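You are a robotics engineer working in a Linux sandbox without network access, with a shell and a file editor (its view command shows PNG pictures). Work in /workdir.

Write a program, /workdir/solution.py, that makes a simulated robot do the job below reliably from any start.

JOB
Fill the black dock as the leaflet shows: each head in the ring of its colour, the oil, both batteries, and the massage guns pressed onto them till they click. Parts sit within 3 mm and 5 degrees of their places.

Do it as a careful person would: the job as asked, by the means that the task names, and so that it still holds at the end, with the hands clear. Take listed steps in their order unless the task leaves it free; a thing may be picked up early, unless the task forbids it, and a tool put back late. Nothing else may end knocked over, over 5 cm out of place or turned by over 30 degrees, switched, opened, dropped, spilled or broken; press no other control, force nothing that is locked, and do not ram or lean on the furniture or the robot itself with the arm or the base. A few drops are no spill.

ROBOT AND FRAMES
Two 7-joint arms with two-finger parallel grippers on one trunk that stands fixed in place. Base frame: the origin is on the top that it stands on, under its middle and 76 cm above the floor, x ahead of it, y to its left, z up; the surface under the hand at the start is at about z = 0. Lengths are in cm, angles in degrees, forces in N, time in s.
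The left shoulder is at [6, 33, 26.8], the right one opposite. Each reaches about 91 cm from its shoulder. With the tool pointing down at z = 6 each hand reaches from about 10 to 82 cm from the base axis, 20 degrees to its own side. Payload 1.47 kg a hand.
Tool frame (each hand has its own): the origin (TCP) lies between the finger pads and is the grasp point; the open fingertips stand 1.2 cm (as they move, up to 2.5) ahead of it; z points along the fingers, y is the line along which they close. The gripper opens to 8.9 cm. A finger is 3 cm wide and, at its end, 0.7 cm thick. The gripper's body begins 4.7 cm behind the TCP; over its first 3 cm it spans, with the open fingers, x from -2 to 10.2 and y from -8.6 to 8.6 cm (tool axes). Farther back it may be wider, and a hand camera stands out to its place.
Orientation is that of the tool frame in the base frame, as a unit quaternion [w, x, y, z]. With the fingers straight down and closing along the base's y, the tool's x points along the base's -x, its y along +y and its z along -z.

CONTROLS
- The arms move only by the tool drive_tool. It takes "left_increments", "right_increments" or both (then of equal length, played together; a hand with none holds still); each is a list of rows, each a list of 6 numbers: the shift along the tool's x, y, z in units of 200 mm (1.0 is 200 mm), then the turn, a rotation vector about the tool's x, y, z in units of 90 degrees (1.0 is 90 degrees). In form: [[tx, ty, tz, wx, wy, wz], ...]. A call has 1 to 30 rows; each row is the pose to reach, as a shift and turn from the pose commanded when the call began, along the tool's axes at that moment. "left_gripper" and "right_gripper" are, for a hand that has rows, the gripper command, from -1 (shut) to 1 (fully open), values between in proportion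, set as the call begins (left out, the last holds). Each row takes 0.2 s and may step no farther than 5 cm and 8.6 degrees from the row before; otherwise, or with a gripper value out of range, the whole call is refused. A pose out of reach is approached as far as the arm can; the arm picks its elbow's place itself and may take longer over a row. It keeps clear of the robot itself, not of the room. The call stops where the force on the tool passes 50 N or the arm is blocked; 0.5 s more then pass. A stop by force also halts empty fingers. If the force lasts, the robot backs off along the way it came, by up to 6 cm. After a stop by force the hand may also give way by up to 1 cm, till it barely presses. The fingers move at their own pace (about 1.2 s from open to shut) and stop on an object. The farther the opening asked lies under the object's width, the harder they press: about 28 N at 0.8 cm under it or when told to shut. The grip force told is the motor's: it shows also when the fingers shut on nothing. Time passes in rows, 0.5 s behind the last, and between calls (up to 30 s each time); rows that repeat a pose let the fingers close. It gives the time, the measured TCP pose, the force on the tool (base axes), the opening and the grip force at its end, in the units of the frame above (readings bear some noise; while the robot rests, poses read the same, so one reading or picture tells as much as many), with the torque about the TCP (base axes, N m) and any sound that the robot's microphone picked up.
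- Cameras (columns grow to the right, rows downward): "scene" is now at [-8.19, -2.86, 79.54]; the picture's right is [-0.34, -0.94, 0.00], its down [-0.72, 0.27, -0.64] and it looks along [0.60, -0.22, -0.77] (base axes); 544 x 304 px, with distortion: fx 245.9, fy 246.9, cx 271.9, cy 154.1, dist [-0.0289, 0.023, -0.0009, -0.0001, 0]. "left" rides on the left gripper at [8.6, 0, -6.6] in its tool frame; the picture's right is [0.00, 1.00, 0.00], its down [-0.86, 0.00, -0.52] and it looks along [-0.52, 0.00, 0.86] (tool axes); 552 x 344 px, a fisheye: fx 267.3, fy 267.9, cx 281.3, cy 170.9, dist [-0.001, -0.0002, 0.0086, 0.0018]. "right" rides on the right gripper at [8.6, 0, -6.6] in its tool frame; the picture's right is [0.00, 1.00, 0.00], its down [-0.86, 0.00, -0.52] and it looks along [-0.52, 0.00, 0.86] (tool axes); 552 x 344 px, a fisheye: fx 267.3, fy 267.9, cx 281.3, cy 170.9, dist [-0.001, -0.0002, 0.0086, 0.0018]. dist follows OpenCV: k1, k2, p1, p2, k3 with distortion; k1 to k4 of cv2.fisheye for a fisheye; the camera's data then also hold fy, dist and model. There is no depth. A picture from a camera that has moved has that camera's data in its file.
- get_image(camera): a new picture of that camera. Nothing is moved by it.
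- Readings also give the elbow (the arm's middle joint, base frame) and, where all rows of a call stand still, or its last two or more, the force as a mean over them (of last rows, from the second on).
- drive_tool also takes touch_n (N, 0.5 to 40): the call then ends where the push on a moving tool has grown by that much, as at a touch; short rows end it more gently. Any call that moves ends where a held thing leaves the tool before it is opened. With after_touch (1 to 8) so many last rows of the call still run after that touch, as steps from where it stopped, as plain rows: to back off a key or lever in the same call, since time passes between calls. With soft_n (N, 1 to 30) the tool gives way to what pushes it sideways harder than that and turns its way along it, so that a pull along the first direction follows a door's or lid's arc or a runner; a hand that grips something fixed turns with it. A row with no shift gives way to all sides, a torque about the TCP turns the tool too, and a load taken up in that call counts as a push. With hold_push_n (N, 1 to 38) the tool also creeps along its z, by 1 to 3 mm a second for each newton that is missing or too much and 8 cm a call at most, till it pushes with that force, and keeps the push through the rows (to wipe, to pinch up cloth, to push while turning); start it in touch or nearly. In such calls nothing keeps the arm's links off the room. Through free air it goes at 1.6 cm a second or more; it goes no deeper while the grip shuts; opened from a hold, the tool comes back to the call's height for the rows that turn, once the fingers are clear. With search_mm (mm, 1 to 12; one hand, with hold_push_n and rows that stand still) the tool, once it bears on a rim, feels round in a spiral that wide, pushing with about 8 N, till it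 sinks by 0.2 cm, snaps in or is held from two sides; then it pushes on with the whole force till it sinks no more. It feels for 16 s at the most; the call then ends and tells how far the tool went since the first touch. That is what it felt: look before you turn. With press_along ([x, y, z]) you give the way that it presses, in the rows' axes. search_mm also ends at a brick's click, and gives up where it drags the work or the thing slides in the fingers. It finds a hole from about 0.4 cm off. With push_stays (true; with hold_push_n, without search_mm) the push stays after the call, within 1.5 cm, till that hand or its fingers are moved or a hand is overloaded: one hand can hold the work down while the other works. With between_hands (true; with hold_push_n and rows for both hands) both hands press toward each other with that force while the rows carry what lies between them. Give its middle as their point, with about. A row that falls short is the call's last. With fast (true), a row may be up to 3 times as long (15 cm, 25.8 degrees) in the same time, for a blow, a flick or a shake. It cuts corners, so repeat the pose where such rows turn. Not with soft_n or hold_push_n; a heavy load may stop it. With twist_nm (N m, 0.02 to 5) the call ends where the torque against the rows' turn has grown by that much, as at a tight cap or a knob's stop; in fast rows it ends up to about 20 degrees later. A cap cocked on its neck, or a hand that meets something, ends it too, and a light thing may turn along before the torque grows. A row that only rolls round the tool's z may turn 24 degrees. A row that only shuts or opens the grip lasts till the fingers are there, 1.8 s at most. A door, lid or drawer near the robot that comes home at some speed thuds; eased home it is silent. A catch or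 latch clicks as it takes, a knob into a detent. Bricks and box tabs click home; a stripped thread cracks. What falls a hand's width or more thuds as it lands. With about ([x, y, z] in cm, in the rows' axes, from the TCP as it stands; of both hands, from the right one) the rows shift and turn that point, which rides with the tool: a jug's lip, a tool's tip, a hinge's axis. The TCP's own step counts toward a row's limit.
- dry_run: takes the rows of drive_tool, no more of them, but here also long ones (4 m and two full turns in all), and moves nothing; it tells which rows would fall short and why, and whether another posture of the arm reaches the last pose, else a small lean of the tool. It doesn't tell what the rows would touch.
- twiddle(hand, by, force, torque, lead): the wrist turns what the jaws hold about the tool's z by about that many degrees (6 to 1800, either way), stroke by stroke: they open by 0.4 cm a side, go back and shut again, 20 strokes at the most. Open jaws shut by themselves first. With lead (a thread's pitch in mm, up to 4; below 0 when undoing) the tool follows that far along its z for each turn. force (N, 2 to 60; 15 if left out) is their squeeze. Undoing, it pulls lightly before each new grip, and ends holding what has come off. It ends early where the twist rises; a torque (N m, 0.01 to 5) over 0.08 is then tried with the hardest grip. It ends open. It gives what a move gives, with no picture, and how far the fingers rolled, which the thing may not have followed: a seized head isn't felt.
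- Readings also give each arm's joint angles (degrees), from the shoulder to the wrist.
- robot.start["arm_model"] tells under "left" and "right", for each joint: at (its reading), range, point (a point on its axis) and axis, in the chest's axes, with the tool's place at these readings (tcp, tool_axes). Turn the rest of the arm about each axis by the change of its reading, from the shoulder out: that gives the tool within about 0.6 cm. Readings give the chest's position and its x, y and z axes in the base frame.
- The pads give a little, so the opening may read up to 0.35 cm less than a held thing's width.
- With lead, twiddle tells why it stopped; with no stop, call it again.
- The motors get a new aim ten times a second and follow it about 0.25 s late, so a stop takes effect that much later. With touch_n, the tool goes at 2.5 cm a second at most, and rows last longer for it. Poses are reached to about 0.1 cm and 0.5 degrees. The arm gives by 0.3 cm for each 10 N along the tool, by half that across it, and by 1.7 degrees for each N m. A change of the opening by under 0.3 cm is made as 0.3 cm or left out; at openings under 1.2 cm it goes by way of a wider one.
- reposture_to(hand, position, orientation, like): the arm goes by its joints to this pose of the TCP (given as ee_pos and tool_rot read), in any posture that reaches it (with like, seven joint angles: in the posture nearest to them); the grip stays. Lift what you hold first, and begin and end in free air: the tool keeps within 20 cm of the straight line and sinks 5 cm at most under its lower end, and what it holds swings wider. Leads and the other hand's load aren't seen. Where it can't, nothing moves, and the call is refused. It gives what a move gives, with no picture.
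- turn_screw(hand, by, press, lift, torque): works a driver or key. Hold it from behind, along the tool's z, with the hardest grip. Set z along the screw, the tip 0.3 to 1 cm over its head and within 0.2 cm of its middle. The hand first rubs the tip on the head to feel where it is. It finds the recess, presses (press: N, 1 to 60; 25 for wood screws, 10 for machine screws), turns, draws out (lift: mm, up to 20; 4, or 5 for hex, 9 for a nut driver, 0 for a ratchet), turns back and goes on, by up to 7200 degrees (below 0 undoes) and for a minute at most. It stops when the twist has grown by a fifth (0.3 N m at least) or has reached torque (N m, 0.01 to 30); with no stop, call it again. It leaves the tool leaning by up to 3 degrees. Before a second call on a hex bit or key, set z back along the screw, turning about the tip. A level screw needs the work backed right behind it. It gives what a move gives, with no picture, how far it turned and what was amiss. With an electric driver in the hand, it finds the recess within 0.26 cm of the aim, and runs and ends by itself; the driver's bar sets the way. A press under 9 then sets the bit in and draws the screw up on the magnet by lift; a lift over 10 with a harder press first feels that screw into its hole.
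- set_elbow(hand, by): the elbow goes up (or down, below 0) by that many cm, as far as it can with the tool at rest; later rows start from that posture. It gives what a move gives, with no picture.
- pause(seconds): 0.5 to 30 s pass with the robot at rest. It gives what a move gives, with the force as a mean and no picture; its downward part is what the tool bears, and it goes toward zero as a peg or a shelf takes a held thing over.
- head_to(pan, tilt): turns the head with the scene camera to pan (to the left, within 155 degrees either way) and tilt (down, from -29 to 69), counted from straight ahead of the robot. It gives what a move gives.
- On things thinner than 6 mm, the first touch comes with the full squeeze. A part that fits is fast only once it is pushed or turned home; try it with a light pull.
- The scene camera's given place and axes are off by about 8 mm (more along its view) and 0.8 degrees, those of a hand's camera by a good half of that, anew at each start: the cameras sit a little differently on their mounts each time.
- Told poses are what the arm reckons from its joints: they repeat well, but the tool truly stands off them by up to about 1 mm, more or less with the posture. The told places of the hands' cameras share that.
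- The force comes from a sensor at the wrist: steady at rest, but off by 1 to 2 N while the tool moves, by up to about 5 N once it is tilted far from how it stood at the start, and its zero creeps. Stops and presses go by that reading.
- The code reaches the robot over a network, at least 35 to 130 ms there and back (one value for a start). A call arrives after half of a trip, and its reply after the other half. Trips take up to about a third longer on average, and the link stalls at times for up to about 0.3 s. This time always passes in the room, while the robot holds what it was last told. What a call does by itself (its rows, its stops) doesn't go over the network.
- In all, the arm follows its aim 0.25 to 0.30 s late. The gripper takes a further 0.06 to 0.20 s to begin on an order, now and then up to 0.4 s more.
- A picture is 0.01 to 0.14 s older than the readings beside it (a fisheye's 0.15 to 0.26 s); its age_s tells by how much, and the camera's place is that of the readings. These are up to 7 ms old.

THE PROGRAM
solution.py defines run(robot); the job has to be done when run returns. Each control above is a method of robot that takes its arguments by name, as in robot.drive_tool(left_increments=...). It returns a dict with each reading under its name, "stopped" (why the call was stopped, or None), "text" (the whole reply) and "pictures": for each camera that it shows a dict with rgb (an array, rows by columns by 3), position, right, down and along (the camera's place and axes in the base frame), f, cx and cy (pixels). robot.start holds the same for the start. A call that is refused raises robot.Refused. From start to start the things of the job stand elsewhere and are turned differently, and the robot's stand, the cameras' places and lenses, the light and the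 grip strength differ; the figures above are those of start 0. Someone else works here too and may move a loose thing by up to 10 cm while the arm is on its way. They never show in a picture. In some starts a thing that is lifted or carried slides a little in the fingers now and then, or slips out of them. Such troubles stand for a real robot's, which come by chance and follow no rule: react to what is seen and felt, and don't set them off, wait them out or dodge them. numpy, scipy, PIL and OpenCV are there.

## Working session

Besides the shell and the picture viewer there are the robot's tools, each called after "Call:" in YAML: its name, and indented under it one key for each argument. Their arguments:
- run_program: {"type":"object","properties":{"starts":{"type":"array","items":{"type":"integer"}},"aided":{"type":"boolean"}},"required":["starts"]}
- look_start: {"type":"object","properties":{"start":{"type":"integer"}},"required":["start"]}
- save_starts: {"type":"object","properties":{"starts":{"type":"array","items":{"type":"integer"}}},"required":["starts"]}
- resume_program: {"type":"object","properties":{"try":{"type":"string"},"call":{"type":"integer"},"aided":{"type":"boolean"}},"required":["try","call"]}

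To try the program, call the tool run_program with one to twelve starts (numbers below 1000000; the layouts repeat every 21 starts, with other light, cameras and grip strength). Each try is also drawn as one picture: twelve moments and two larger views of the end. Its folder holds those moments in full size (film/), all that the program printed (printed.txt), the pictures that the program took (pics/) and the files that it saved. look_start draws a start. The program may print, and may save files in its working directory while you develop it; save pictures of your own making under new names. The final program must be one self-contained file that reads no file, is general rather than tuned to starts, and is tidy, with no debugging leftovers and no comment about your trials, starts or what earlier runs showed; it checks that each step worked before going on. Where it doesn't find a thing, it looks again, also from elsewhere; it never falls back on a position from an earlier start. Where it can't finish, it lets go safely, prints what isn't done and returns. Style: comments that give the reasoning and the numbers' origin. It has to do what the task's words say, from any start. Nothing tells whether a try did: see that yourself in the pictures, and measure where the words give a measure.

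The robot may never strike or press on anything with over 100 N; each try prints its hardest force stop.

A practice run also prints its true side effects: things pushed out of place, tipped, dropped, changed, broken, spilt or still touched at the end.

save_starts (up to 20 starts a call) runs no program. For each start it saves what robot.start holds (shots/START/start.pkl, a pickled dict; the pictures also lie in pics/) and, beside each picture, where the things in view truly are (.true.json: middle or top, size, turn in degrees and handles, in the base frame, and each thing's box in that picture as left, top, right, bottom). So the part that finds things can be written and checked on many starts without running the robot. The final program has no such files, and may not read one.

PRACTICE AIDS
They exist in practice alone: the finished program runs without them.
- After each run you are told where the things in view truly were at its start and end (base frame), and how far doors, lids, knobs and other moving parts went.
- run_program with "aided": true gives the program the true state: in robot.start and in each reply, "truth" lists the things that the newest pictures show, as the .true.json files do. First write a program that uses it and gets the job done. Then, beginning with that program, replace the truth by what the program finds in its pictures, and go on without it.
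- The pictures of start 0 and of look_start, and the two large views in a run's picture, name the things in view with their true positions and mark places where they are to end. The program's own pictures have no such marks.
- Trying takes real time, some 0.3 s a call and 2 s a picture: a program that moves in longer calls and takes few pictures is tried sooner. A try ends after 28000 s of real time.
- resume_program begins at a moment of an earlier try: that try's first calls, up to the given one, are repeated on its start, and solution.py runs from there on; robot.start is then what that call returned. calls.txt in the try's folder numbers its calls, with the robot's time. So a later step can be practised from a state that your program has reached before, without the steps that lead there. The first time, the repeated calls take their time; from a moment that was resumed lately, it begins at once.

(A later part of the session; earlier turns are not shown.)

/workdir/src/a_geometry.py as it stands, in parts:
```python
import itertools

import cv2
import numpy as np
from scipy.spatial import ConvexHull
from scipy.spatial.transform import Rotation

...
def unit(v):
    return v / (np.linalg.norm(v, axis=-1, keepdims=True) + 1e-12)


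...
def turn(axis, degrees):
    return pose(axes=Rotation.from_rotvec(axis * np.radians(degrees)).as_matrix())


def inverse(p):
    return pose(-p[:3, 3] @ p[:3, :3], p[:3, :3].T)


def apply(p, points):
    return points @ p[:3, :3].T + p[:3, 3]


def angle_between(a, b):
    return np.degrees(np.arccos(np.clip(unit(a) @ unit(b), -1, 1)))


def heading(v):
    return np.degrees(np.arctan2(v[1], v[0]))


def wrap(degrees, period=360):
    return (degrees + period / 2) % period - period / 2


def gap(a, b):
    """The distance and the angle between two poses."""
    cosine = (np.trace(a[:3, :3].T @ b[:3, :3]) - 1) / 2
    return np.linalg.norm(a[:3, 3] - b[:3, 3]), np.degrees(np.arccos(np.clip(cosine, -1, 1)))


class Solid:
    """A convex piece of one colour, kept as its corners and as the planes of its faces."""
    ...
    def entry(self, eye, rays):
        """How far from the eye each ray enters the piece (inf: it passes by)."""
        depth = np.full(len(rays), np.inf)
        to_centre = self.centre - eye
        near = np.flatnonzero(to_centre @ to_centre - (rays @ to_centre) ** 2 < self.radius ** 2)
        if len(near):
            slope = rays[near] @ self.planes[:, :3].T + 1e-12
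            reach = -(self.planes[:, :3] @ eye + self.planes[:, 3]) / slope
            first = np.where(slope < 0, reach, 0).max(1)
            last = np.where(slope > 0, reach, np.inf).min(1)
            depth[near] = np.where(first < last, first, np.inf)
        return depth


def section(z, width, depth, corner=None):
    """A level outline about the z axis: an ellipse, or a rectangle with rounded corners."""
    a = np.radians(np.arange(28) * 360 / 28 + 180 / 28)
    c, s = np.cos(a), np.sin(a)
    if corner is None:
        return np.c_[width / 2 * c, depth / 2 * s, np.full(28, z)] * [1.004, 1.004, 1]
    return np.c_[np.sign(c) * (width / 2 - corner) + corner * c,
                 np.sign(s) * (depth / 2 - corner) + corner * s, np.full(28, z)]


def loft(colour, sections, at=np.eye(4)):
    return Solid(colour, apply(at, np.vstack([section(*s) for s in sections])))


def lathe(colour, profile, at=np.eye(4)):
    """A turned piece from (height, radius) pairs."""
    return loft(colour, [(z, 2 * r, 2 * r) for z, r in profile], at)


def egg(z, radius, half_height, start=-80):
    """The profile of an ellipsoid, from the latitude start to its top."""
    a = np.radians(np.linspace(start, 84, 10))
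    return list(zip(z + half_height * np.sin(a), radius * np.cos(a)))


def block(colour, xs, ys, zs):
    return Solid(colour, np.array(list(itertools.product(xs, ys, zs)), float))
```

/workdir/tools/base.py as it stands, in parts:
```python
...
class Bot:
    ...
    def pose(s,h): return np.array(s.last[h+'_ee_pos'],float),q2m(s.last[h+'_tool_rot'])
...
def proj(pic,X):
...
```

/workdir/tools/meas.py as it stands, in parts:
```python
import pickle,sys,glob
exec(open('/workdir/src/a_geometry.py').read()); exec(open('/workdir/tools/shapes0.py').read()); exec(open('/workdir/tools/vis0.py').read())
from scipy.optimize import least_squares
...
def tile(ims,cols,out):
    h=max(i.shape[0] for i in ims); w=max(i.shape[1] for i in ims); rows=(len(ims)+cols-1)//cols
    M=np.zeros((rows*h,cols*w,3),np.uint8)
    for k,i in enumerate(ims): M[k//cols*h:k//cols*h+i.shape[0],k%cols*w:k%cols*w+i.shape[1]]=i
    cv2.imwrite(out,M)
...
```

View /workdir/v/a.png

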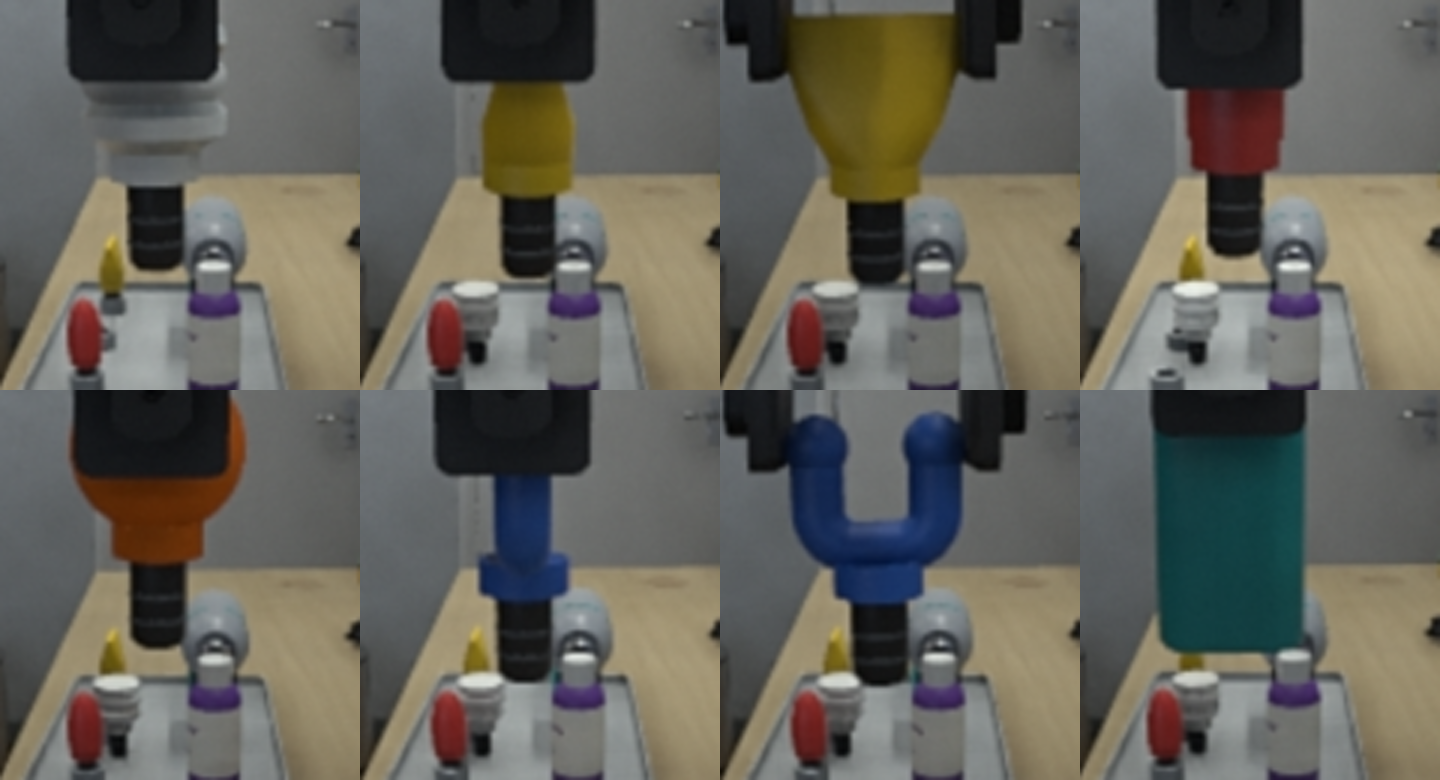

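```bash
cd /workdir; cat > src/b_shapes.py <<'E'


# ---------------------------------------------------------------------------------------------
# The things of the job, as measured from pictures and by touch. Each has its origin under its
# middle (a gun: under its handle) and its z upward when it stands as it does in the dock.
# ---------------------------------------------------------------------------------------------

class Shape:
    """Convex pieces, and points spread evenly over their outer surface.

    keys: the colours by which it is sought. period: the turn about z after which it looks the
    same (0: it is round). rests: the ways it can lie besides standing, as turns from upright.
    """

    def __init__(self, solids, keys=(), period=360, rests=(), spacing=0.4):
        self.solids, self.keys, self.period = solids, keys, period
        self.rests = [np.eye(4)] + [turn(*rest) for rest in rests]
        self.corners = np.vstack([solid.corners for solid in solids])
        self.centre = (self.corners.min(0) + self.corners.max(0)) / 2
        self.radius = np.linalg.norm(self.corners - self.centre, axis=1).max()
        self.height = self.corners[:, 2].max()
        self.spacing = spacing

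    @functools.cached_property
    def skin(self):
        """Points on the outer surface, their normals and their colours."""
        points, normals, colours = [], [], []
        for solid in self.solids:
            p, n = solid.sample(self.spacing)
            bare = np.ones(len(p), bool)
            for other in self.solids:
                if other is not solid:
                    bare &= other.distance(p + 0.01 * n) > 0
            points.append(p[bare])
            normals.append(n[bare])
            colours += [solid.colour] * bare.sum()
        return np.vstack(points), np.vstack(normals), np.array(colours)


def head(colour, crown, period=0, rests=((Y, 90), (Y, 180))):
    """All heads share a black stem and a collar of their own colour."""
    stem = lathe('black', [(0, 0.55), (0.2, 0.7), (2.2, 0.7)])
    collar = lathe(colour, [(2.2, 1.1), (3.0, 1.1)])
    return Shape([stem, collar] + crown, (colour,), period, rests)


def rod(colour, start, end, radius):
    sphere = lathe(colour, egg(0, radius, radius)).corners
    return Solid(colour, np.r_[sphere + start, sphere + end])


def fork_crown():
    crown = [rod('blue', (-0.85, 0, 3.4), (0.85, 0, 3.4), 0.62)]
    for side in (-1, 1):
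        crown += [rod('blue', (side * 0.85, 0, 3.4), (side * 1.48, 0, 4.1), 0.63),
                  rod('blue', (side * 1.48, 0, 4.1), (side * 1.48, 0, 5.7), 0.65),
                  lathe('blue', egg(5.75, 0.75, 0.75), pose((side * 1.48, 0, 0)))]
    return crown


BARREL_HEIGHT = 8.6
BARREL = pose((0, 0, BARREL_HEIGHT)) @ turn(X, 90)      # its z runs toward the nose, the gun's -y
BATTERY_SHOULDER = 5.5

SHAPES = {
    'cushion': head('white', [lathe('white', [(3.0, 1.3), (3.25, 1.7), (3.95, 1.7), (4.25, 1.4)]),
                              lathe('white', [(4.15, 1.4), (4.45, 1.7), (5.15, 1.7), (5.45, 1.4)]),
                              lathe('white', [(5.35, 1.4), (5.65, 1.65), (6.15, 1.62)])]),
    'wedge': head('yellow', [loft('yellow', [(2.9, 2.1, 2.1), (4.0, 3.3, 2.1), (5.3, 4.05, 1.35),
                                             (6.4, 4.2, 0.4, 0.15)])], 180, [(X, 88)]),
    'fork': head('blue', fork_crown(), 180, [(X, 95)]),
    'bullet': head('red', [lathe('red', egg(3.85, 1.2, 2.95, -20))], rests=[(Y, 82)]),
    'flat': head('green', [lathe('green', [(3.0, 1.1), (3.5, 1.87), (5.1, 1.87), (5.2, 1.78)])]),
    'ball': head('orange', [lathe('orange', egg(4.8, 2.1, 2.1, -62) + egg(4.8, 2.1, 2.1, -54))],
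                 rests=[(Y, 72)]),
    'oil': Shape([lathe('purple', [(0, 1.6), (0.1, 1.7), (2.5, 1.7)]),
                  lathe('white', [(2.5, 1.7), (7.15, 1.7)]),
                  lathe('purple', [(7.15, 1.7), (7.5, 1.68), (8.2, 1.35), (8.45, 0.8)]),
                  lathe('white', [(8.45, 1.05), (10.0, 1.05)])], ('purple',), 0, [(Y, 90)]),
    'battery': Shape([loft('teal', [(0, 3.4, 4.0, 0.85), (BATTERY_SHOULDER, 3.4, 4.0, 0.85)]),
                      loft('black', [(BATTERY_SHOULDER, 2.2, 2.8, 0.4), (7.1, 2.2, 2.8, 0.4),
                                     (7.3, 1.9, 2.5, 0.4)])], ('teal',), 180, [(X, 90), (Y, 90)]),
    'gun': Shape([loft('black', [(0, 3.5, 4.05, 0.95), (4.3, 3.15, 3.8, 0.95)]),
                  loft('black', [(4.3, 3.15, 3.8, 0.95), (7.6, 3.5, 4.05, 0.95)]),
                  lathe('grey', [(-5.2, 2.4), (-5.1, 2.5), (1.25, 2.5)], BARREL),
                  lathe('teal', [(1.25, 2.5), (1.7, 2.5)], BARREL),
                  lathe('grey', [(1.7, 2.5), (3.2, 2.5), (4.05, 2.17), (4.75, 1.47)], BARREL),
                  lathe('steel', [(4.75, 1.0), (6.2, 1.0)], BARREL),
                  lathe('black', [(-5.23, 1.5), (-5.2, 1.5)], BARREL)],
                 ('teal',), 360, [(Y, 90), (Y, -90), (X, -90)], 0.5),
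}

# The dock's places in the leaflet's order. All holes end 0.8 cm over the table. In these poses
# the fork and the wedge lie along their row and the guns' noses point at the heads.
DOCK_TOP = 2.6
HOLE_FLOOR = 0.8
RINGS = {'cushion': (7.5, -1.4), 'wedge': (0, -1.4), 'fork': (-7.5, -1.4),
         'bullet': (7.5, -7.2), 'flat': (0, -7.2), 'ball': (-7.5, -7.2)}
WELL = (0, 6.0)
POCKETS = [(7.5, 6.0), (-7.5, 6.0)]
PLACES = ([(kind, pose((*xy, HOLE_FLOOR))) for kind, xy in [*RINGS.items(), ('oil', WELL)]]
          + [('battery', pose((*xy, HOLE_FLOOR))) for xy in POCKETS]
          + [('gun', pose((*xy, HOLE_FLOOR + BATTERY_SHOULDER))) for xy in POCKETS])


def dock_solids():
    """The slab, with rings and holes laid on it as thin discs. A blank colour may look any way."""
    solids = [block('slate', (-11.8, 11.8), (-10, 10), (0, DOCK_TOP))]
    rings = [(SHAPES[kind].keys[0], xy, 1.68, 1.0) for kind, xy in RINGS.items()]
    for colour, xy, outer, inner in rings + [('', WELL, 2.1, 1.85)]:
        at = pose((*xy, DOCK_TOP))
        solids += [lathe(colour, [(0, outer), (0.02, outer)], at),
                   lathe('black', [(0, inner), (0.04, inner)], at)]
    return solids + [loft('', [(0, 4.1, 4.7, 1), (0.02, 4.1, 4.7, 1)], pose((*xy, DOCK_TOP)))
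                     for xy in POCKETS]


def tray_solids():
    solids = [loft('tray', [(0, 27.5, 18, 1.2), (0.4, 27.5, 18, 1.2)])]
    for side in (-1, 1):
        solids += [block('tray', (-12.8, 12.8), (side * 8.6, side * 9), (0, 2)),
                   block('tray', (side * 13.35, side * 13.75), (-8.1, 8.1), (0, 2))]
    return solids


SHAPES['dock'] = Shape(dock_solids(), ('slate',), spacing=0.6)
SHAPES['tray'] = Shape(tray_solids(), ('tray',), 180, spacing=0.8)
SHAPES['leaflet'] = Shape([Solid('paper', np.array([(x, y, z) for x in (-21, 21) for y, z in
                                                    ((-9.65, 0), (0, 26.5), (9.65, 0))]))],
                          ('paper',), 180, spacing=1.5)


class Thing:
    def __init__(self, kind, where, shape=None):
        self.kind, self.pose, self.shape = kind, where, shape or SHAPES[kind]

    @property
    def centre(self):
        return apply(self.pose, self.shape.centre)

    @property
    def tilt(self):
        return angle_between(self.pose[:3, 2], Z)

    @property
    def points(self):
        return apply(self.pose, self.shape.skin[0])

    def distance(self, points):
        local = apply(inverse(self.pose), points)
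        return np.min([solid.distance(local) for solid in self.shape.solids], axis=0)
E
python - <<'E'
p='/workdir/src/a_geometry.py'; s=open(p).read()
s=s.replace("import itertools\n","import functools\nimport itertools\n")
s=s.replace('''        return depth

''','''        return depth

    def sample(self, spacing):
        """Points about that far apart on the surface, and their normals."""
        points, normals = [], []
        for (a, b, c), normal in zip(self.triangles, self.normals):
            count = int(max(np.linalg.norm(b - a), np.linalg.norm(c - a)) / spacing * 2) + 2
            u, v = (np.mgrid[:count, :count].reshape(2, -1, 1) + 0.3) / count
            points.append((a + u * (b - a) + v * (c - a))[(u + v)[:, 0] < 1])
            normals.append(np.tile(normal, (len(points[-1]), 1)))
        points, normals = np.vstack(points), np.vstack(normals)
        cells = np.c_[np.floor(points / spacing), np.round(0.8 * normals)]
        keep = np.unique(cells, axis=0, return_index=True)[1]
        return points[keep], normals[keep]

''',1)
open(p,'w').write(s)
E
cat > /tmp/c.py <<'E'
import pickle,sys,json,time
for f in ('a_geometry','b_shapes'): exec(open(f'/workdir/src/{f}.py').read())
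exec(open('/workdir/tools/base.py').read())
t=time.time()
for k,s in SHAPES.items(): print(k,len(s.skin[0]),round(s.height,2),round(time.time()-t,2))
import collections
NAME={'massage gun dock':'dock','massage oil bottle':'oil','gun battery':'battery','massage gun':'gun','massage gun dock leaflet':'leaflet'}
def kind(n): return NAME.get(n) or ('tray' if n.endswith('parts tray') else n.split()[0] if n.endswith('massage head') else None)
rows=[]
for s in range(21):
    st=pickle.load(open(f'/workdir/shots/{s}/start.pkl','rb'))
    for cam in ('left','right'):
        pic=st['pictures'][cam]; T=[]
        for t in json.load(open(f'/workdir/shots/{s}/pics/000_{cam}.true.json'))['things']:
            k=kind(t['name'])
            if k and not t['tilt']: T.append(Thing(k,pose(t['centre'])@turn(Z,t['yaw'])@pose(-SHAPES[k].centre*[1,1,0]-[0,0,t['size'][2]/2])))
        rgb=pic['rgb'].astype(float); C=collections.defaultdict(list)
        for th in T:
            P,N,col=th.shape.skin; P=apply(th.pose,P); N=N@th.pose[:3,:3].T; e=np.array(pic['position']); f=np.sum(N*unit(e-P),1)
            uv=proj(pic,P); ok=(f>.75)&(uv[:,0]>40)&(uv[:,0]<510)&(uv[:,1]>10)&(uv[:,1]<220)
            for c in set(col[ok]):
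                if th.kind=='dock' and c!='slate' or th.kind=='gun' and c!='grey' and c!='black': continue
                u=uv[ok&(col==c)].round().astype(int); C[c+('_oil' if th.kind=='oil' and c=='white' else '')].append(rgb[u[:,1],u[:,0]])
        hsv=cv2.cvtColor((rgb/255).astype(np.float32),cv2.COLOR_RGB2HSV); w=(hsv[...,0]>20)&(hsv[...,0]<60)&(hsv[...,1]>.2)&(hsv[...,1]<.6)&(hsv[...,2]>.35)
        wood=np.median(rgb[w],0); out=f'{s:2d}{cam[0]} wood {wood.astype(int)}'
        for c in ('tray','slate','grey','black','white','red','orange','yellow','green','teal','blue','purple'):
            if c in C and len(np.vstack(C[c]))>8:
                m=np.median(np.vstack(C[c]),0); h=cv2.cvtColor((m/255).astype(np.float32)[None,None],cv2.COLOR_RGB2HSV)[0,0]
                out+=f' {c[:3]}({h[0]:.0f},{h[1]:.2f},{m.max()/wood.max():.2f})'
        print(out)
E
python /tmp/c.py
```

```text
cushion 831 6.15 0.05
wedge 521 6.4 0.09
fork 665 6.5 0.25
bullet 449 6.78 0.29
flat 618 5.2 0.32
ball 822 6.89 0.37
oil 1177 10.0 0.43
battery 946 7.3 0.47
gun 1729 11.09 0.57
dock 3903 2.64 0.7
tray 2783 2.0 0.85
leaflet 1886 26.5 0.87
 0l wood [126 116  92] tra(120,0.02,0.94) sla(204,0.06,0.63) gre(195,0.11,0.87) bla(175,0.23,0.39) red(2,0.69,0.88) ora(25,0.87,1.31) gre(136,0.61,1.01) tea(180,0.39,0.63) blu(217,0.65,0.85) pur(268,0.47,0.46)
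 0r wood [146 128  99] tra(48,0.02,0.86) sla(210,0.03,0.46) gre(210,0.03,0.86) bla(15,0.08,0.34) whi(225,0.03,0.88) ora(24,0.90,1.10) gre(145,0.16,0.75) tea(179,0.62,0.65) blu(220,0.44,0.64) pur(272,0.53,0.86)
 1l wood [129 112  86] tra(30,0.08,1.02) sla(30,0.03,0.50) gre(120,0.01,1.05) bla(33,0.11,0.32) whi(60,0.05,1.02) red(2,0.74,1.04) ora(24,0.90,1.46) yel(46,0.73,0.85) gre(132,0.62,1.04) tea(175,0.56,0.63) blu(220,0.64,0.88) pur(272,0.52,0.95)
 1r wood [143 133 104] tra(160,0.04,0.97) sla(200,0.12,0.52) gre(194,0.08,1.07) bla(56,0.20,0.57) whi(99,0.05,1.32) red(3,0.64,1.06) ora(26,0.87,1.14) yel(51,0.85,1.18) tea(173,0.44,0.67) pur(266,0.34,1.00)
 2l wood [108  95  74] tra(90,0.02,0.81) sla(240,0.02,0.46) bla(210,0.11,0.34) pur(267,0.55,0.61)
 2r wood [125 113  88] tra(75,0.04,0.86) sla(204,0.07,0.58) gre(200,0.03,0.78) bla(324,0.08,0.50)
 3l wood [139 121  90] tra(60,0.04,0.96) sla(40,0.08,0.57) gre(150,0.03,0.96) bla(96,0.15,0.37) whi(85,0.05,0.93) red(3,0.74,0.98) ora(25,0.90,1.32) gre(133,0.66,0.71) tea(178,0.58,0.61) blu(70,0.02,1.02) pur(270,0.50,0.82)
 3r wood [146 116  82] tra(31,0.27,0.95) sla(23,0.18,0.50) gre(29,0.20,1.01) bla(21,0.39,0.55) whi(29,0.21,1.27) red(13,0.56,1.21) ora(14,0.60,1.25) yel(38,0.61,1.13) tea(125,0.16,0.54) blu(7,0.09,0.66) pur(12,0.22,0.99)
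 4l wood [102  90  66] tra(72,0.05,0.90) sla(60,0.04,0.45) gre(120,0.03,0.97) bla(45,0.13,0.30) red(4,0.76,0.88) ora(25,0.93,1.15) gre(132,0.70,0.73) tea(175,0.68,0.64) blu(130,0.03,0.98) pur(279,0.43,0.61)
 4r wood [132 113  81]
 5l wood [136 123  95] tra(120,0.01,1.01) sla(195,0.05,0.57) bla(220,0.14,0.15) pur(269,0.45,0.67)
 5r wood [131 120  95] tra(108,0.02,0.98) sla(200,0.04,0.51) gre(193,0.06,0.92) bla(225,0.15,0.20) pur(292,0.13,0.91)
 6l wood [130 114  90] tra(24,0.04,0.93) sla(0,0.00,0.56) gre(252,0.02,0.90) bla(60,0.06,0.25) whi(33,0.09,0.95) red(3,0.69,0.93) ora(24,0.89,1.31) yel(48,0.81,0.99) gre(133,0.64,0.71) tea(176,0.55,0.63) blu(221,0.70,0.79) pur(270,0.47,0.91)
 6r wood [131 119  91] tra(135,0.03,0.92) sla(180,0.05,0.48)
 7l wood [150 135 107] bla(222,0.21,0.21) tea(180,0.69,0.65)
 7r wood [138 122  95] sla(210,0.06,0.48) gre(220,0.05,0.92) bla(60,0.04,0.36) tea(180,0.68,0.49) pur(269,0.36,0.94)
 8l wood [131 111  85] tra(34,0.06,0.95) sla(30,0.06,0.53) gre(0,0.00,0.88) bla(45,0.09,0.33) whi(17,0.07,0.77) red(2,0.72,0.89) gre(130,0.62,0.67) tea(176,0.51,0.61) blu(207,0.41,0.84) pur(277,0.41,0.65)
 8r wood [98 85 66] tra(60,0.02,0.82) sla(220,0.07,0.41)
 9l wood [115  99  77] sla(120,0.02,0.55) gre(146,0.03,1.00) bla(27,0.15,0.53) whi(200,0.05,1.46) red(359,0.62,1.23) ora(24,0.89,1.57) yel(51,0.71,1.28) gre(131,0.61,1.05) tea(177,0.48,0.70) blu(196,0.20,1.01) pur(265,0.51,1.22)
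 9r wood [134 118  92]
10l wood [147 127 101] tra(330,0.03,0.90) sla(0,0.02,0.62) gre(217,0.11,0.80) bla(168,0.09,0.37) ora(24,0.88,1.29) gre(134,0.59,0.98) tea(180,0.46,0.61) blu(220,0.68,0.77)
10r wood [164 137 103] tra(27,0.15,0.90) sla(20,0.04,0.46) gre(38,0.07,1.01) bla(19,0.40,0.54) ora(23,0.91,1.13) pur(335,0.08,0.94)
11l wood [128 105  75] tra(33,0.18,0.95) sla(30,0.15,0.52) gre(40,0.11,0.89) bla(20,0.12,0.29) whi(33,0.16,0.91) red(3,0.73,1.11) ora(24,0.93,1.36) gre(124,0.55,0.95) tea(168,0.45,0.61) blu(215,0.53,0.65) pur(281,0.45,0.84)
11r wood [146 125  92] tra(42,0.08,0.82) sla(60,0.01,0.53) gre(51,0.03,0.77) bla(51,0.08,0.32) ora(24,0.88,0.74) tea(178,0.67,0.61) pur(277,0.46,0.79)
12l wood [160 136 103] tra(29,0.16,1.10) sla(30,0.07,0.57) gre(35,0.07,1.11) bla(25,0.24,0.44) whi(34,0.18,1.02) red(3,0.73,1.02) ora(25,0.89,1.57) gre(127,0.58,1.05) tea(159,0.27,0.73) blu(215,0.35,0.86) pur(283,0.44,0.83)
12r wood [158 131  96] tra(30,0.13,0.88) sla(30,0.10,0.49) gre(34,0.09,0.94) bla(28,0.24,0.89) ora(24,0.88,1.14) blu(39,0.13,0.84) pur(31,0.18,0.97)
13l wood [119  99  73] tra(32,0.12,0.93) sla(30,0.08,0.53) bla(27,0.19,0.48) whi(20,0.09,1.11) red(4,0.75,1.11) ora(23,0.91,1.09) yel(32,0.18,1.34) tea(174,0.67,0.70) pur(276,0.47,0.91)
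13r wood [148 130 101] tra(0,0.00,0.86) sla(210,0.05,0.54) gre(206,0.05,0.86) bla(137,0.09,0.26) whi(180,0.05,1.01) ora(24,0.90,0.91) pur(273,0.51,0.88)
14l wood [130 112  83] tra(40,0.11,0.87) sla(45,0.06,0.51) gre(24,0.06,0.35) bla(80,0.07,0.33) whi(45,0.09,0.70) red(3,0.71,0.91) ora(24,0.90,1.32) yel(60,0.07,0.63) gre(130,0.60,0.86) tea(174,0.56,0.65) blu(219,0.69,0.76) pur(39,0.09,1.16)
14r wood [131 115  85] tra(60,0.06,0.82) sla(150,0.04,0.43) gre(96,0.04,0.98) bla(48,0.10,0.39) whi(48,0.04,0.87) ora(26,0.91,1.11) blu(219,0.34,0.71) pur(9,0.05,1.02)
15l wood [125 101  74] tra(33,0.10,0.85) sla(26,0.11,0.50) gre(240,0.01,0.80) bla(30,0.23,0.42) ora(24,0.92,1.37) gre(129,0.58,0.95) tea(172,0.53,0.58) blu(215,0.62,0.72)
15r wood [159 132  97]
16l wood [100  91  78] sla(222,0.17,0.60) bla(240,0.19,0.37) whi(222,0.10,0.98) red(359,0.64,0.97) pur(262,0.56,1.13)
16r wood [117 103  85] tra(228,0.05,0.86) sla(240,0.09,0.57) gre(233,0.08,1.01) bla(300,0.02,0.42) pur(270,0.53,0.94)
17l wood [133 112  87] tra(24,0.08,0.93) sla(20,0.04,0.53) gre(320,0.02,0.94) bla(21,0.28,0.54) ora(23,0.90,1.50) gre(130,0.56,1.03) tea(177,0.49,0.62) blu(220,0.64,0.85)
17r wood [152 128  98] sla(340,0.04,0.53) gre(0,0.02,0.84) bla(180,0.03,0.24) ora(21,0.78,0.62) tea(179,0.52,0.74) blu(225,0.50,0.41) pur(278,0.54,0.88)
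18l wood [139 126 102] tra(197,0.05,0.94) sla(210,0.08,0.55) gre(211,0.12,0.98) bla(192,0.15,0.24) whi(215,0.16,0.82) yel(205,0.06,1.10) tea(181,0.70,0.72) pur(271,0.52,0.89)
18r wood [146 130  97] tra(80,0.05,0.90) sla(160,0.04,0.49) gre(127,0.03,1.02) bla(32,0.10,0.43) whi(73,0.07,0.89) ora(24,0.88,0.95) tea(174,0.53,0.75) pur(276,0.49,0.87)
19l wood [154 136 107] tra(60,0.02,0.95) sla(150,0.01,0.54) bla(180,0.10,0.19) pur(265,0.55,0.53)
19r wood [184 155 116]
20l wood [130 107  82] tra(20,0.08,0.89) sla(15,0.06,0.51) gre(0,0.03,0.92) bla(12,0.05,0.72) whi(14,0.20,1.15) red(5,0.37,1.05) ora(23,0.91,1.25) yel(36,0.28,1.04) gre(131,0.58,0.90) tea(175,0.48,0.19) blu(219,0.70,0.59) pur(272,0.46,0.93)
20r wood [154 133 102]
```

```bash
cd /workdir; cat > src/c_arm.py <<'E'


# ---------------------------------------------------------------------------------------------
# The arms: kinematics, the room that they take up, and moves.
# ---------------------------------------------------------------------------------------------

# The joints of an arm stretched upward, from its shoulder (robot.start["arm_model"]). They turn
# about z and y by turns; the left arm counts its z joints the other way round.
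SHOULDERS = {'left': np.array([6, 33, 26.79]), 'right': np.array([6, -33, 26.79])}
JOINT_SIGNS = {'left': np.array([-1, 1, -1, 1, -1, 1, -1]), 'right': np.ones(7)}
JOINT_POINTS = np.array([(0, 0, 0), (0, 0, 0), (0, 0, 29.3), (5.25, 0, 29.3), (-2.5, 0, 63.55),
                         (-2.5, 0, 63.55), (-10.1, 0, 73.25)])
JOINT_AXES = np.array([Z, Y, Z, Y, Z, Y, Z])
STRETCHED_TOOL = pose((-10.1, 0, 88.24)) @ turn(Z, 180)
# The joints' ranges less 8 degrees: at a limit the robot swings its elbow to make up for it.
# The elbow (joint 4) is straight at 23 degrees, and is kept well bent.
JOINT_LOW = np.array([-167, -108, -167, 45, -167, -87, -167])
JOINT_HIGH = np.array([167, 110, 167, 165, 167, 140, 167])
# The links' housings as chains of spheres: joint that carries them, radius, line of centres.
HOUSINGS = [(1, 5.0, [(0, 9, 4), (0, 8, 12), (0, 0, 14), (0, 0, 20)]),
            (2, 4.8, [(0, 0, 20), (4, 0, 29), (5.25, -6, 29.3)]),
            (3, 4.6, [(5.25, -10, 29.3), (-1.5, -9, 41), (-2.5, 0, 42), (-2.5, 0, 48)]),
            (4, 4.2, [(-2.5, 0, 48), (-2.5, -4, 63)]),
            (5, 4.3, [(-2.5, 0, 63.5), (-10.1, 0, 64), (-10.1, 0, 72)])]
SPHERES = [(joint, radius, point) for joint, radius, line in HOUSINGS
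           for a, b in zip(line, line[1:]) for point in np.linspace(a, b, 4)]
SPHERE_JOINTS, SPHERE_RADII, SPHERE_CENTRES = map(np.array, zip(*SPHERES))

FULL_OPENING = 8.9
DOWN = turn(Y, 180)


def link_poses(side, joints):
    angles = np.radians(joints) * JOINT_SIGNS[side]
    steps = np.tile(np.eye(4), (7, 1, 1))
    steps[:, :3, :3] = Rotation.from_rotvec(JOINT_AXES * angles[:, None]).as_matrix()
    steps[:, :3, 3] = JOINT_POINTS - np.einsum('nij,nj->ni', steps[:, :3, :3], JOINT_POINTS)
    steps[0, :3, 3] += SHOULDERS[side]
    return np.array(list(itertools.accumulate(steps, np.matmul)))


def follow(side, joints, path):
    """The joint angles along a path, or None if the arm cannot go it.

    The robot takes the least joint motion that does each step, so the same is done here.
    """
    postures = []
    for goal in path:
        for _ in range(6):
            links = link_poses(side, joints)
            tool = links[-1] @ STRETCHED_TOOL
            error = np.r_[(goal[:3, 3] - tool[:3, 3]) / 100, spin(goal @ inverse(tool))]
            if np.abs(error).max() < 2e-3:
                break
            axes = np.einsum('nij,nj->ni', links[:, :3, :3], JOINT_AXES)
            points = np.einsum('nij,nj->ni', links[:, :3, :3], JOINT_POINTS) + links[:, :3, 3]
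            jacobian = np.c_[np.cross(axes, tool[:3, 3] - points) / 100, axes].T * JOINT_SIGNS[side]
            step = jacobian.T @ np.linalg.solve(jacobian @ jacobian.T + 1e-5 * np.eye(6), error)
            joints = joints + np.degrees(step)
        else:
            return None
        if (joints < JOINT_LOW).any() or (joints > JOINT_HIGH).any():
            return None
        postures.append(joints)
    return postures


def fingertip(opening):
    """How far the fingertips stand ahead of the TCP: they swing on links 5.5 cm long."""
    return np.sqrt(5.5 ** 2 - (opening / 2 - 0.9) ** 2) - 3.0


@functools.lru_cache(None)
def gripper(tenths):
    """The gripper in the tool frame, opened by so many tenths of a cm."""
    inner, tip = tenths / 20, fingertip(tenths / 10)
    solids = [block('robot', (-2.5, 2.5), (-5.2, 5.2), (-9, -4.7)),
              block('robot', (-3.8, 3.8), (-5.2, 5.2), (-15, -7)),
              block('robot', (-6, -3), (-1.8, 1.8), (-12, -8)),
              block('robot', (3.8, 8), (-1.5, 1.5), (-13, -9.5)),
              block('robot', (7.5, 11.5), (-1.6, 1.6), (-10.5, -6.4))]
    fingers = []
    for side in (-1, 1):
        for half_width, outline in (
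                (1.6, [(0, 0), (0.75, 0), (1.4, -1.3), (1.4, -4), (0, -4)]),
                (1.3, [(0, -3.9), (1.6, -3.3), (4.9, -7), (4.9, -8.5), (-1, -7)])):
            fingers.append(Solid('robot', np.array([(x, side * (inner + y), tip + z)
                                                    for x in (-half_width, half_width)
                                                    for y, z in outline])))
    return Shape(fingers), Shape(solids, spacing=1.0)


def gripper_points(opening):
    return np.vstack([shape.skin[0] for shape in gripper(round(opening * 10))])


def hand_pose(position, yaw, lean=(0, 0, 0)):
    """A tool that points down, turned by yaw (180: its camera away from the robot), then leant."""
    leaning = Rotation.from_rotvec(lean, degrees=True).as_matrix()
    return pose(position, leaning) @ turn(Z, yaw) @ DOWN


def yaw_and_lean(tool):
    lean = unit(np.cross(-Z, tool[:3, 2])) * angle_between(-Z, tool[:3, 2])
    return heading(Rotation.from_rotvec(-lean, degrees=True).apply(-tool[:3, 0])), lean


def shifted(p, by):
    return pose(by) @ p


def glide(start, goal, long_way=False, step=2.8):
    """Poses from start to goal, easing in and out.

    The fastest step is 1.5 times the mean one, so that rows keep under 5 cm and 8.6 degrees.
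    """
    (yaw0, lean0), (yaw1, lean1) = yaw_and_lean(start), yaw_and_lean(goal)
    swing = wrap(yaw1 - yaw0)
    swing -= 360 * np.sign(swing) * long_way
    shift = goal[:3, 3] - start[:3, 3]
    count = int(max(np.linalg.norm(shift) / step,
                    (abs(swing) + np.linalg.norm(lean1 - lean0)) / 5.4)) + 2
    t = np.arange(1, count + 1) / count
    return [hand_pose(start[:3, 3] + s * shift, yaw0 + s * swing, lean0 + s * (lean1 - lean0))
            for s in t * t * (3 - 2 * t)]


class Room:
    """Tells how far the robot keeps from a set of things and from the table."""

    FAR = 3.0

    def __init__(self, things):
        self.tree = cKDTree(np.vstack([[(0, 0, -50)]] + [thing.points for thing in things]))

    def clearance(self, points):
        return min(self.tree.query(points, distance_upper_bound=self.FAR)[0].min(),
                   points[:, 2].min(), self.FAR)

    def arm_clearance(self, side, joints):
        links = link_poses(side, joints)[SPHERE_JOINTS]
        centres = np.einsum('nij,nj->ni', links[:, :3, :3], SPHERE_CENTRES) + links[:, :3, 3]
        distance = self.tree.query(centres, distance_upper_bound=10)[0]
        # Clothes up to 8 cm high lie about on the table, so the links stay higher than that.
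        return (np.minimum(distance, centres[:, 2] - 7.5) - SPHERE_RADII).min()


class Setback(Exception):
    """A step did not work; the robot looks again and tries anew."""


class Arm:
    # Where an arm waits: over its own side, high enough to clear the leaflet (26.5 cm) even
    # where reposture_to sinks by 5 cm, and with the elbow up.
    HOMES = {'left': ((45, 33, 36), (0, -15, 0, 112, 0, 84, 0)),
             'right': ((48, -48, 36), (-20, -5, 0, 102, 0, 83, -20))}

    def __init__(self, robot, side, readings):
        self.robot, self.side, self.readings = robot, side, readings
        self.home = hand_pose(self.HOMES[side][0], 180)
        self.load = None            # the Thing in the fingers
        self.hold = None            # its pose in the tool frame

    def reading(self, name):
        return np.array(self.readings[f'{self.side}_{name}'], float)

    @property
    def tool(self):
        w, x, y, z = self.reading('tool_rot')
        return pose(self.reading('ee_pos'), Rotation.from_quat([x, y, z, w]).as_matrix())

    @property
    def joints(self):
        return self.reading('joint angles')

    @property
    def opening(self):
        return float(np.clip(self.reading('width'), 0, FULL_OPENING))

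    def call(self, control, **arguments):
        reply = getattr(self.robot, control)(**arguments)
        self.readings.update(reply)
        return reply

    def drive(self, path, opening=None, **options):
        """Send the tool along poses. Returns the last reply, which tells of any stop."""
        if opening is not None:
            options[f'{self.side}_gripper'] = float(np.clip(2 * opening / FULL_OPENING - 1, -1, 1))
        base = self.tool
        for first in range(0, len(path), 30):
            steps = [inverse(base) @ p for p in path[first:first + 30]]
            rows = [[*(step[:3, 3] / 20).tolist(), *(spin(step) / (np.pi / 2)).tolist()]
                    for step in steps]
            reply = self.call('drive_tool', **{f'{self.side}_increments': rows}, **options)
            if reply['stopped']:
                break
            base = base @ steps[-1]
        return reply

    def go(self, path, opening=None):
        """Go through free air. The last pose is repeated till the arm has caught up with it."""
        stopped = self.drive(path + [path[-1]] * 2, opening)['stopped']
        if stopped:
            raise Setback(stopped)
        if gap(self.tool, path[-1])[0] > 1:
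            raise Setback(f'the {self.side} arm fell short of a pose')

    def move(self, goal, opening=None):
        self.go(glide(self.tool, goal), opening)

    def feel(self, goal, force, step=0.5):
        """Go straight toward goal till something is met. Returns how much of the way is left."""
        start = self.tool
        count = int(gap(start, goal)[0] / step) + 1
        self.drive([pose(p, goal[:3, :3]) for p in
                    np.linspace(start[:3, 3], goal[:3, 3], count + 1)[1:]] + [goal], touch_n=force)
        return (goal[:3, 3] - self.tool[:3, 3]) @ unit(goal[:3, 3] - start[:3, 3])

    def set_fingers(self, opening):
        self.drive([self.tool] * 2, opening)

    def unfold(self):
        """Rise and go home by the joints, which also puts the elbow back up."""
        position, joints = self.HOMES[self.side]
        self.move(shifted(self.tool, Z * max(position[2] - self.tool[2, 3], 0)), FULL_OPENING)
        x, y, z, w = Rotation.from_matrix(self.home[:3, :3]).as_quat().tolist()
        self.call('reposture_to', hand=self.side, position=list(position), orientation=[w, x, y, z],
                  like=list(joints))

    def route(self, goal, room, opening, hold=None, start=None):
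        """A way to goal: up, across as low as is clear, and down. Returns it and its last posture.

        hold: points of a carried thing in the tool frame. start: a pose and posture to begin at.
        """
        tool, joints = start or (self.tool, self.joints)
        points = gripper_points(opening)[::5]
        if hold is not None:
            points = np.vstack([points, hold[::3]])
        lowest = max(tool[2, 3], goal[2, 3])
        for long_way in (False, True):
            for height in lowest + np.arange(0, max(38 - lowest, 1), 2.5):
                up, over = (shifted(p, Z * (height - p[2, 3])) for p in (tool, goal))
                across = glide(up, over, long_way)
                if any(room.clearance(apply(p, points)) < 1.5 for p in across):
                    continue
                path = ((glide(tool, up) if height > tool[2, 3] else []) + across
                        + (glide(over, goal) if height > goal[2, 3] else []))
                postures = follow(self.side, joints, path)
                if postures is None:
                    break
                if (all(room.arm_clearance(self.side, q) > 1 for q in postures)
                        and all(room.clearance(apply(p, points)) > 0.5 for p in path)):
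                    return path, postures[-1]
        return None
E
python - <<'E'
p='/workdir/src/a_geometry.py'; s=open(p).read()
s=s.replace("import ConvexHull\n","import ConvexHull, cKDTree\n")
s=s.replace('''def angle_between''','''def spin(p):
    """A pose's turn as a rotation vector, in radians."""
    return Rotation.from_matrix(p[:3, :3]).as_rotvec()


def angle_between''',1)
open(p,'w').write(s)
E
cat > tools/collect.py <<'E'
import pickle,sys
CAMERA=np.array([8.6,0,-6.6]); CAMERA_ALONG=np.array([-.517,0,.856])
def viewpoint(target,distance,yaw,pitch):
    axes=(turn(Z,yaw)@turn(Y,31.1-pitch)@DOWN)[:3,:3]
    return pose(np.array(target,float)-axes@(CAMERA_ALONG*distance+CAMERA),axes)
NAME={'massage gun dock':'dock','massage oil bottle':'oil','gun battery':'battery','massage gun':'gun','massage gun dock leaflet':'leaflet'}
def kind_of(n): return NAME.get(n) or ('tray' if n.endswith('parts tray') else n.split()[0] if n.endswith('massage head') else None)
def run(robot):
    sys.stdout=open('log.txt','w',buffering=1)
    rd=dict(robot.start); L,R=Arm(robot,'left',rd),Arm(robot,'right',rd)
    for a in (L,R):
        a.unfold(); print(a.side,a.joints,a.tool[:3,3],rd['time'])
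    T={}
    def note(r):
        for t in r['truth']:
            k=kind_of(t['name'])
            if k: T[k+('L' if k in('gun','battery','tray') and t['centre'][1]>-25 else '')]=t
    note(robot.start)
    def shot(a,tag,goal):
        things=[Thing(k.rstrip('L'),pose(t['centre'])@turn(Z,t['yaw'])@pose(-SHAPES[k.rstrip('L')].centre)) for k,t in T.items()]
        r=a.route(goal,Room(things),8.9)
        if not r: print('no route',tag); return
        a.go(r[0]); print(tag,a.joints,np.round(r[1]-a.joints,1),rd['time'])
        a.call('pause',seconds=.5); r=robot.get_image(camera=a.side); note(r)
        pickle.dump(dict(pic=r['pictures'][a.side],truth=r['truth'],side=a.side,tool=a.tool,opening=a.opening),open(f'p_{tag}.pkl','wb'))
    shot(R,'o0',viewpoint((52,-30,0),44,180,10))
    shot(R,'o1',viewpoint((44,-12,0),44,180,22))
    c=np.array(T['dock']['centre'])+[0,0,1.4]
    for k,(d,yaw,pitch) in enumerate([(26,280,30),(23,200,10),(24,120,28),(27,55,15)]): shot(R,f'd{k}',viewpoint(c,d,yaw,pitch))
    c=np.array(T['tray']['centre'])+[0,0,3]
    for k,(d,yaw,pitch) in enumerate([(28,100,25),(27,170,5),(28,240,25)]): shot(R,f'r{k}',viewpoint(c,d,yaw,pitch))
    R.go(R.route(R.home,Room([]),8.9)[0])
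    shot(L,'l_',viewpoint((56,8,0),42,180,5))
    c=np.array(T['trayL']['centre'])+[0,0,3]
    for k,(d,yaw,pitch) in enumerate([(27,30,20),(28,100,25),(25,170,5),(28,250,25)]): shot(L,f'l{k}',viewpoint(c,d,yaw,pitch))
E
cat src/a_*.py src/b_*.py src/c_*.py tools/collect.py > solution.py; python - <<'E'
import sys,time; sys.path.insert(0,'/workdir')
from solution import *
import pickle
for s in (0,7,20):
    st=pickle.load(open(f'/workdir/shots/{s}/start.pkl','rb'))
    for side in ('left','right'):
        a=Arm(None,side,st); print(gap(link_poses(side,a.joints)[-1]@STRETCHED_TOOL,a.tool), gap(link_poses(side,np.array(a.HOMES[side][1]))[-1]@STRETCHED_TOOL,a.home))
t=time.time(); print(len(gripper_points(8.9)),time.time()-t)
t=time.time(); r=a.route(viewpoint((55,-20,2),26,280,30),Room([]),8.9,start=(a.home,np.array(a.HOMES['right'][1],float))); print(len(r[0]),r[1],time.time()-t)
E
```

```text
(np.float64(0.06195072233336498), np.float64(0.084572944701313)) (np.float64(1.0376697329310123), np.float64(0.9999999999999002))
(np.float64(0.04920255099756435), np.float64(0.08824733294652301)) (np.float64(0.9980042102270211), np.float64(0.0))
(np.float64(0.03421270590062391), np.float64(0.06537930217566996)) (np.float64(1.0376697329310123), np.float64(0.9999999999999002))
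(np.float64(0.07706492896336055), np.float64(0.10767122048416124)) (np.float64(0.9980042102270211), np.float64(0.0))
(np.float64(0.04702334709816535), np.float64(0.08806757967571342)) (np.float64(1.0376697329310123), np.float64(0.9999999999999002))
(np.float64(0.01205686421891152), np.float64(0.039222539556590615)) (np.float64(0.9980042102270211), np.float64(0.0))
2738 0.03156781196594238
28 [  1.80519751  11.38791473  18.80768566 112.2056653   -3.06393189
  56.84101751 -78.0692557 ] 0.012789487838745117
```

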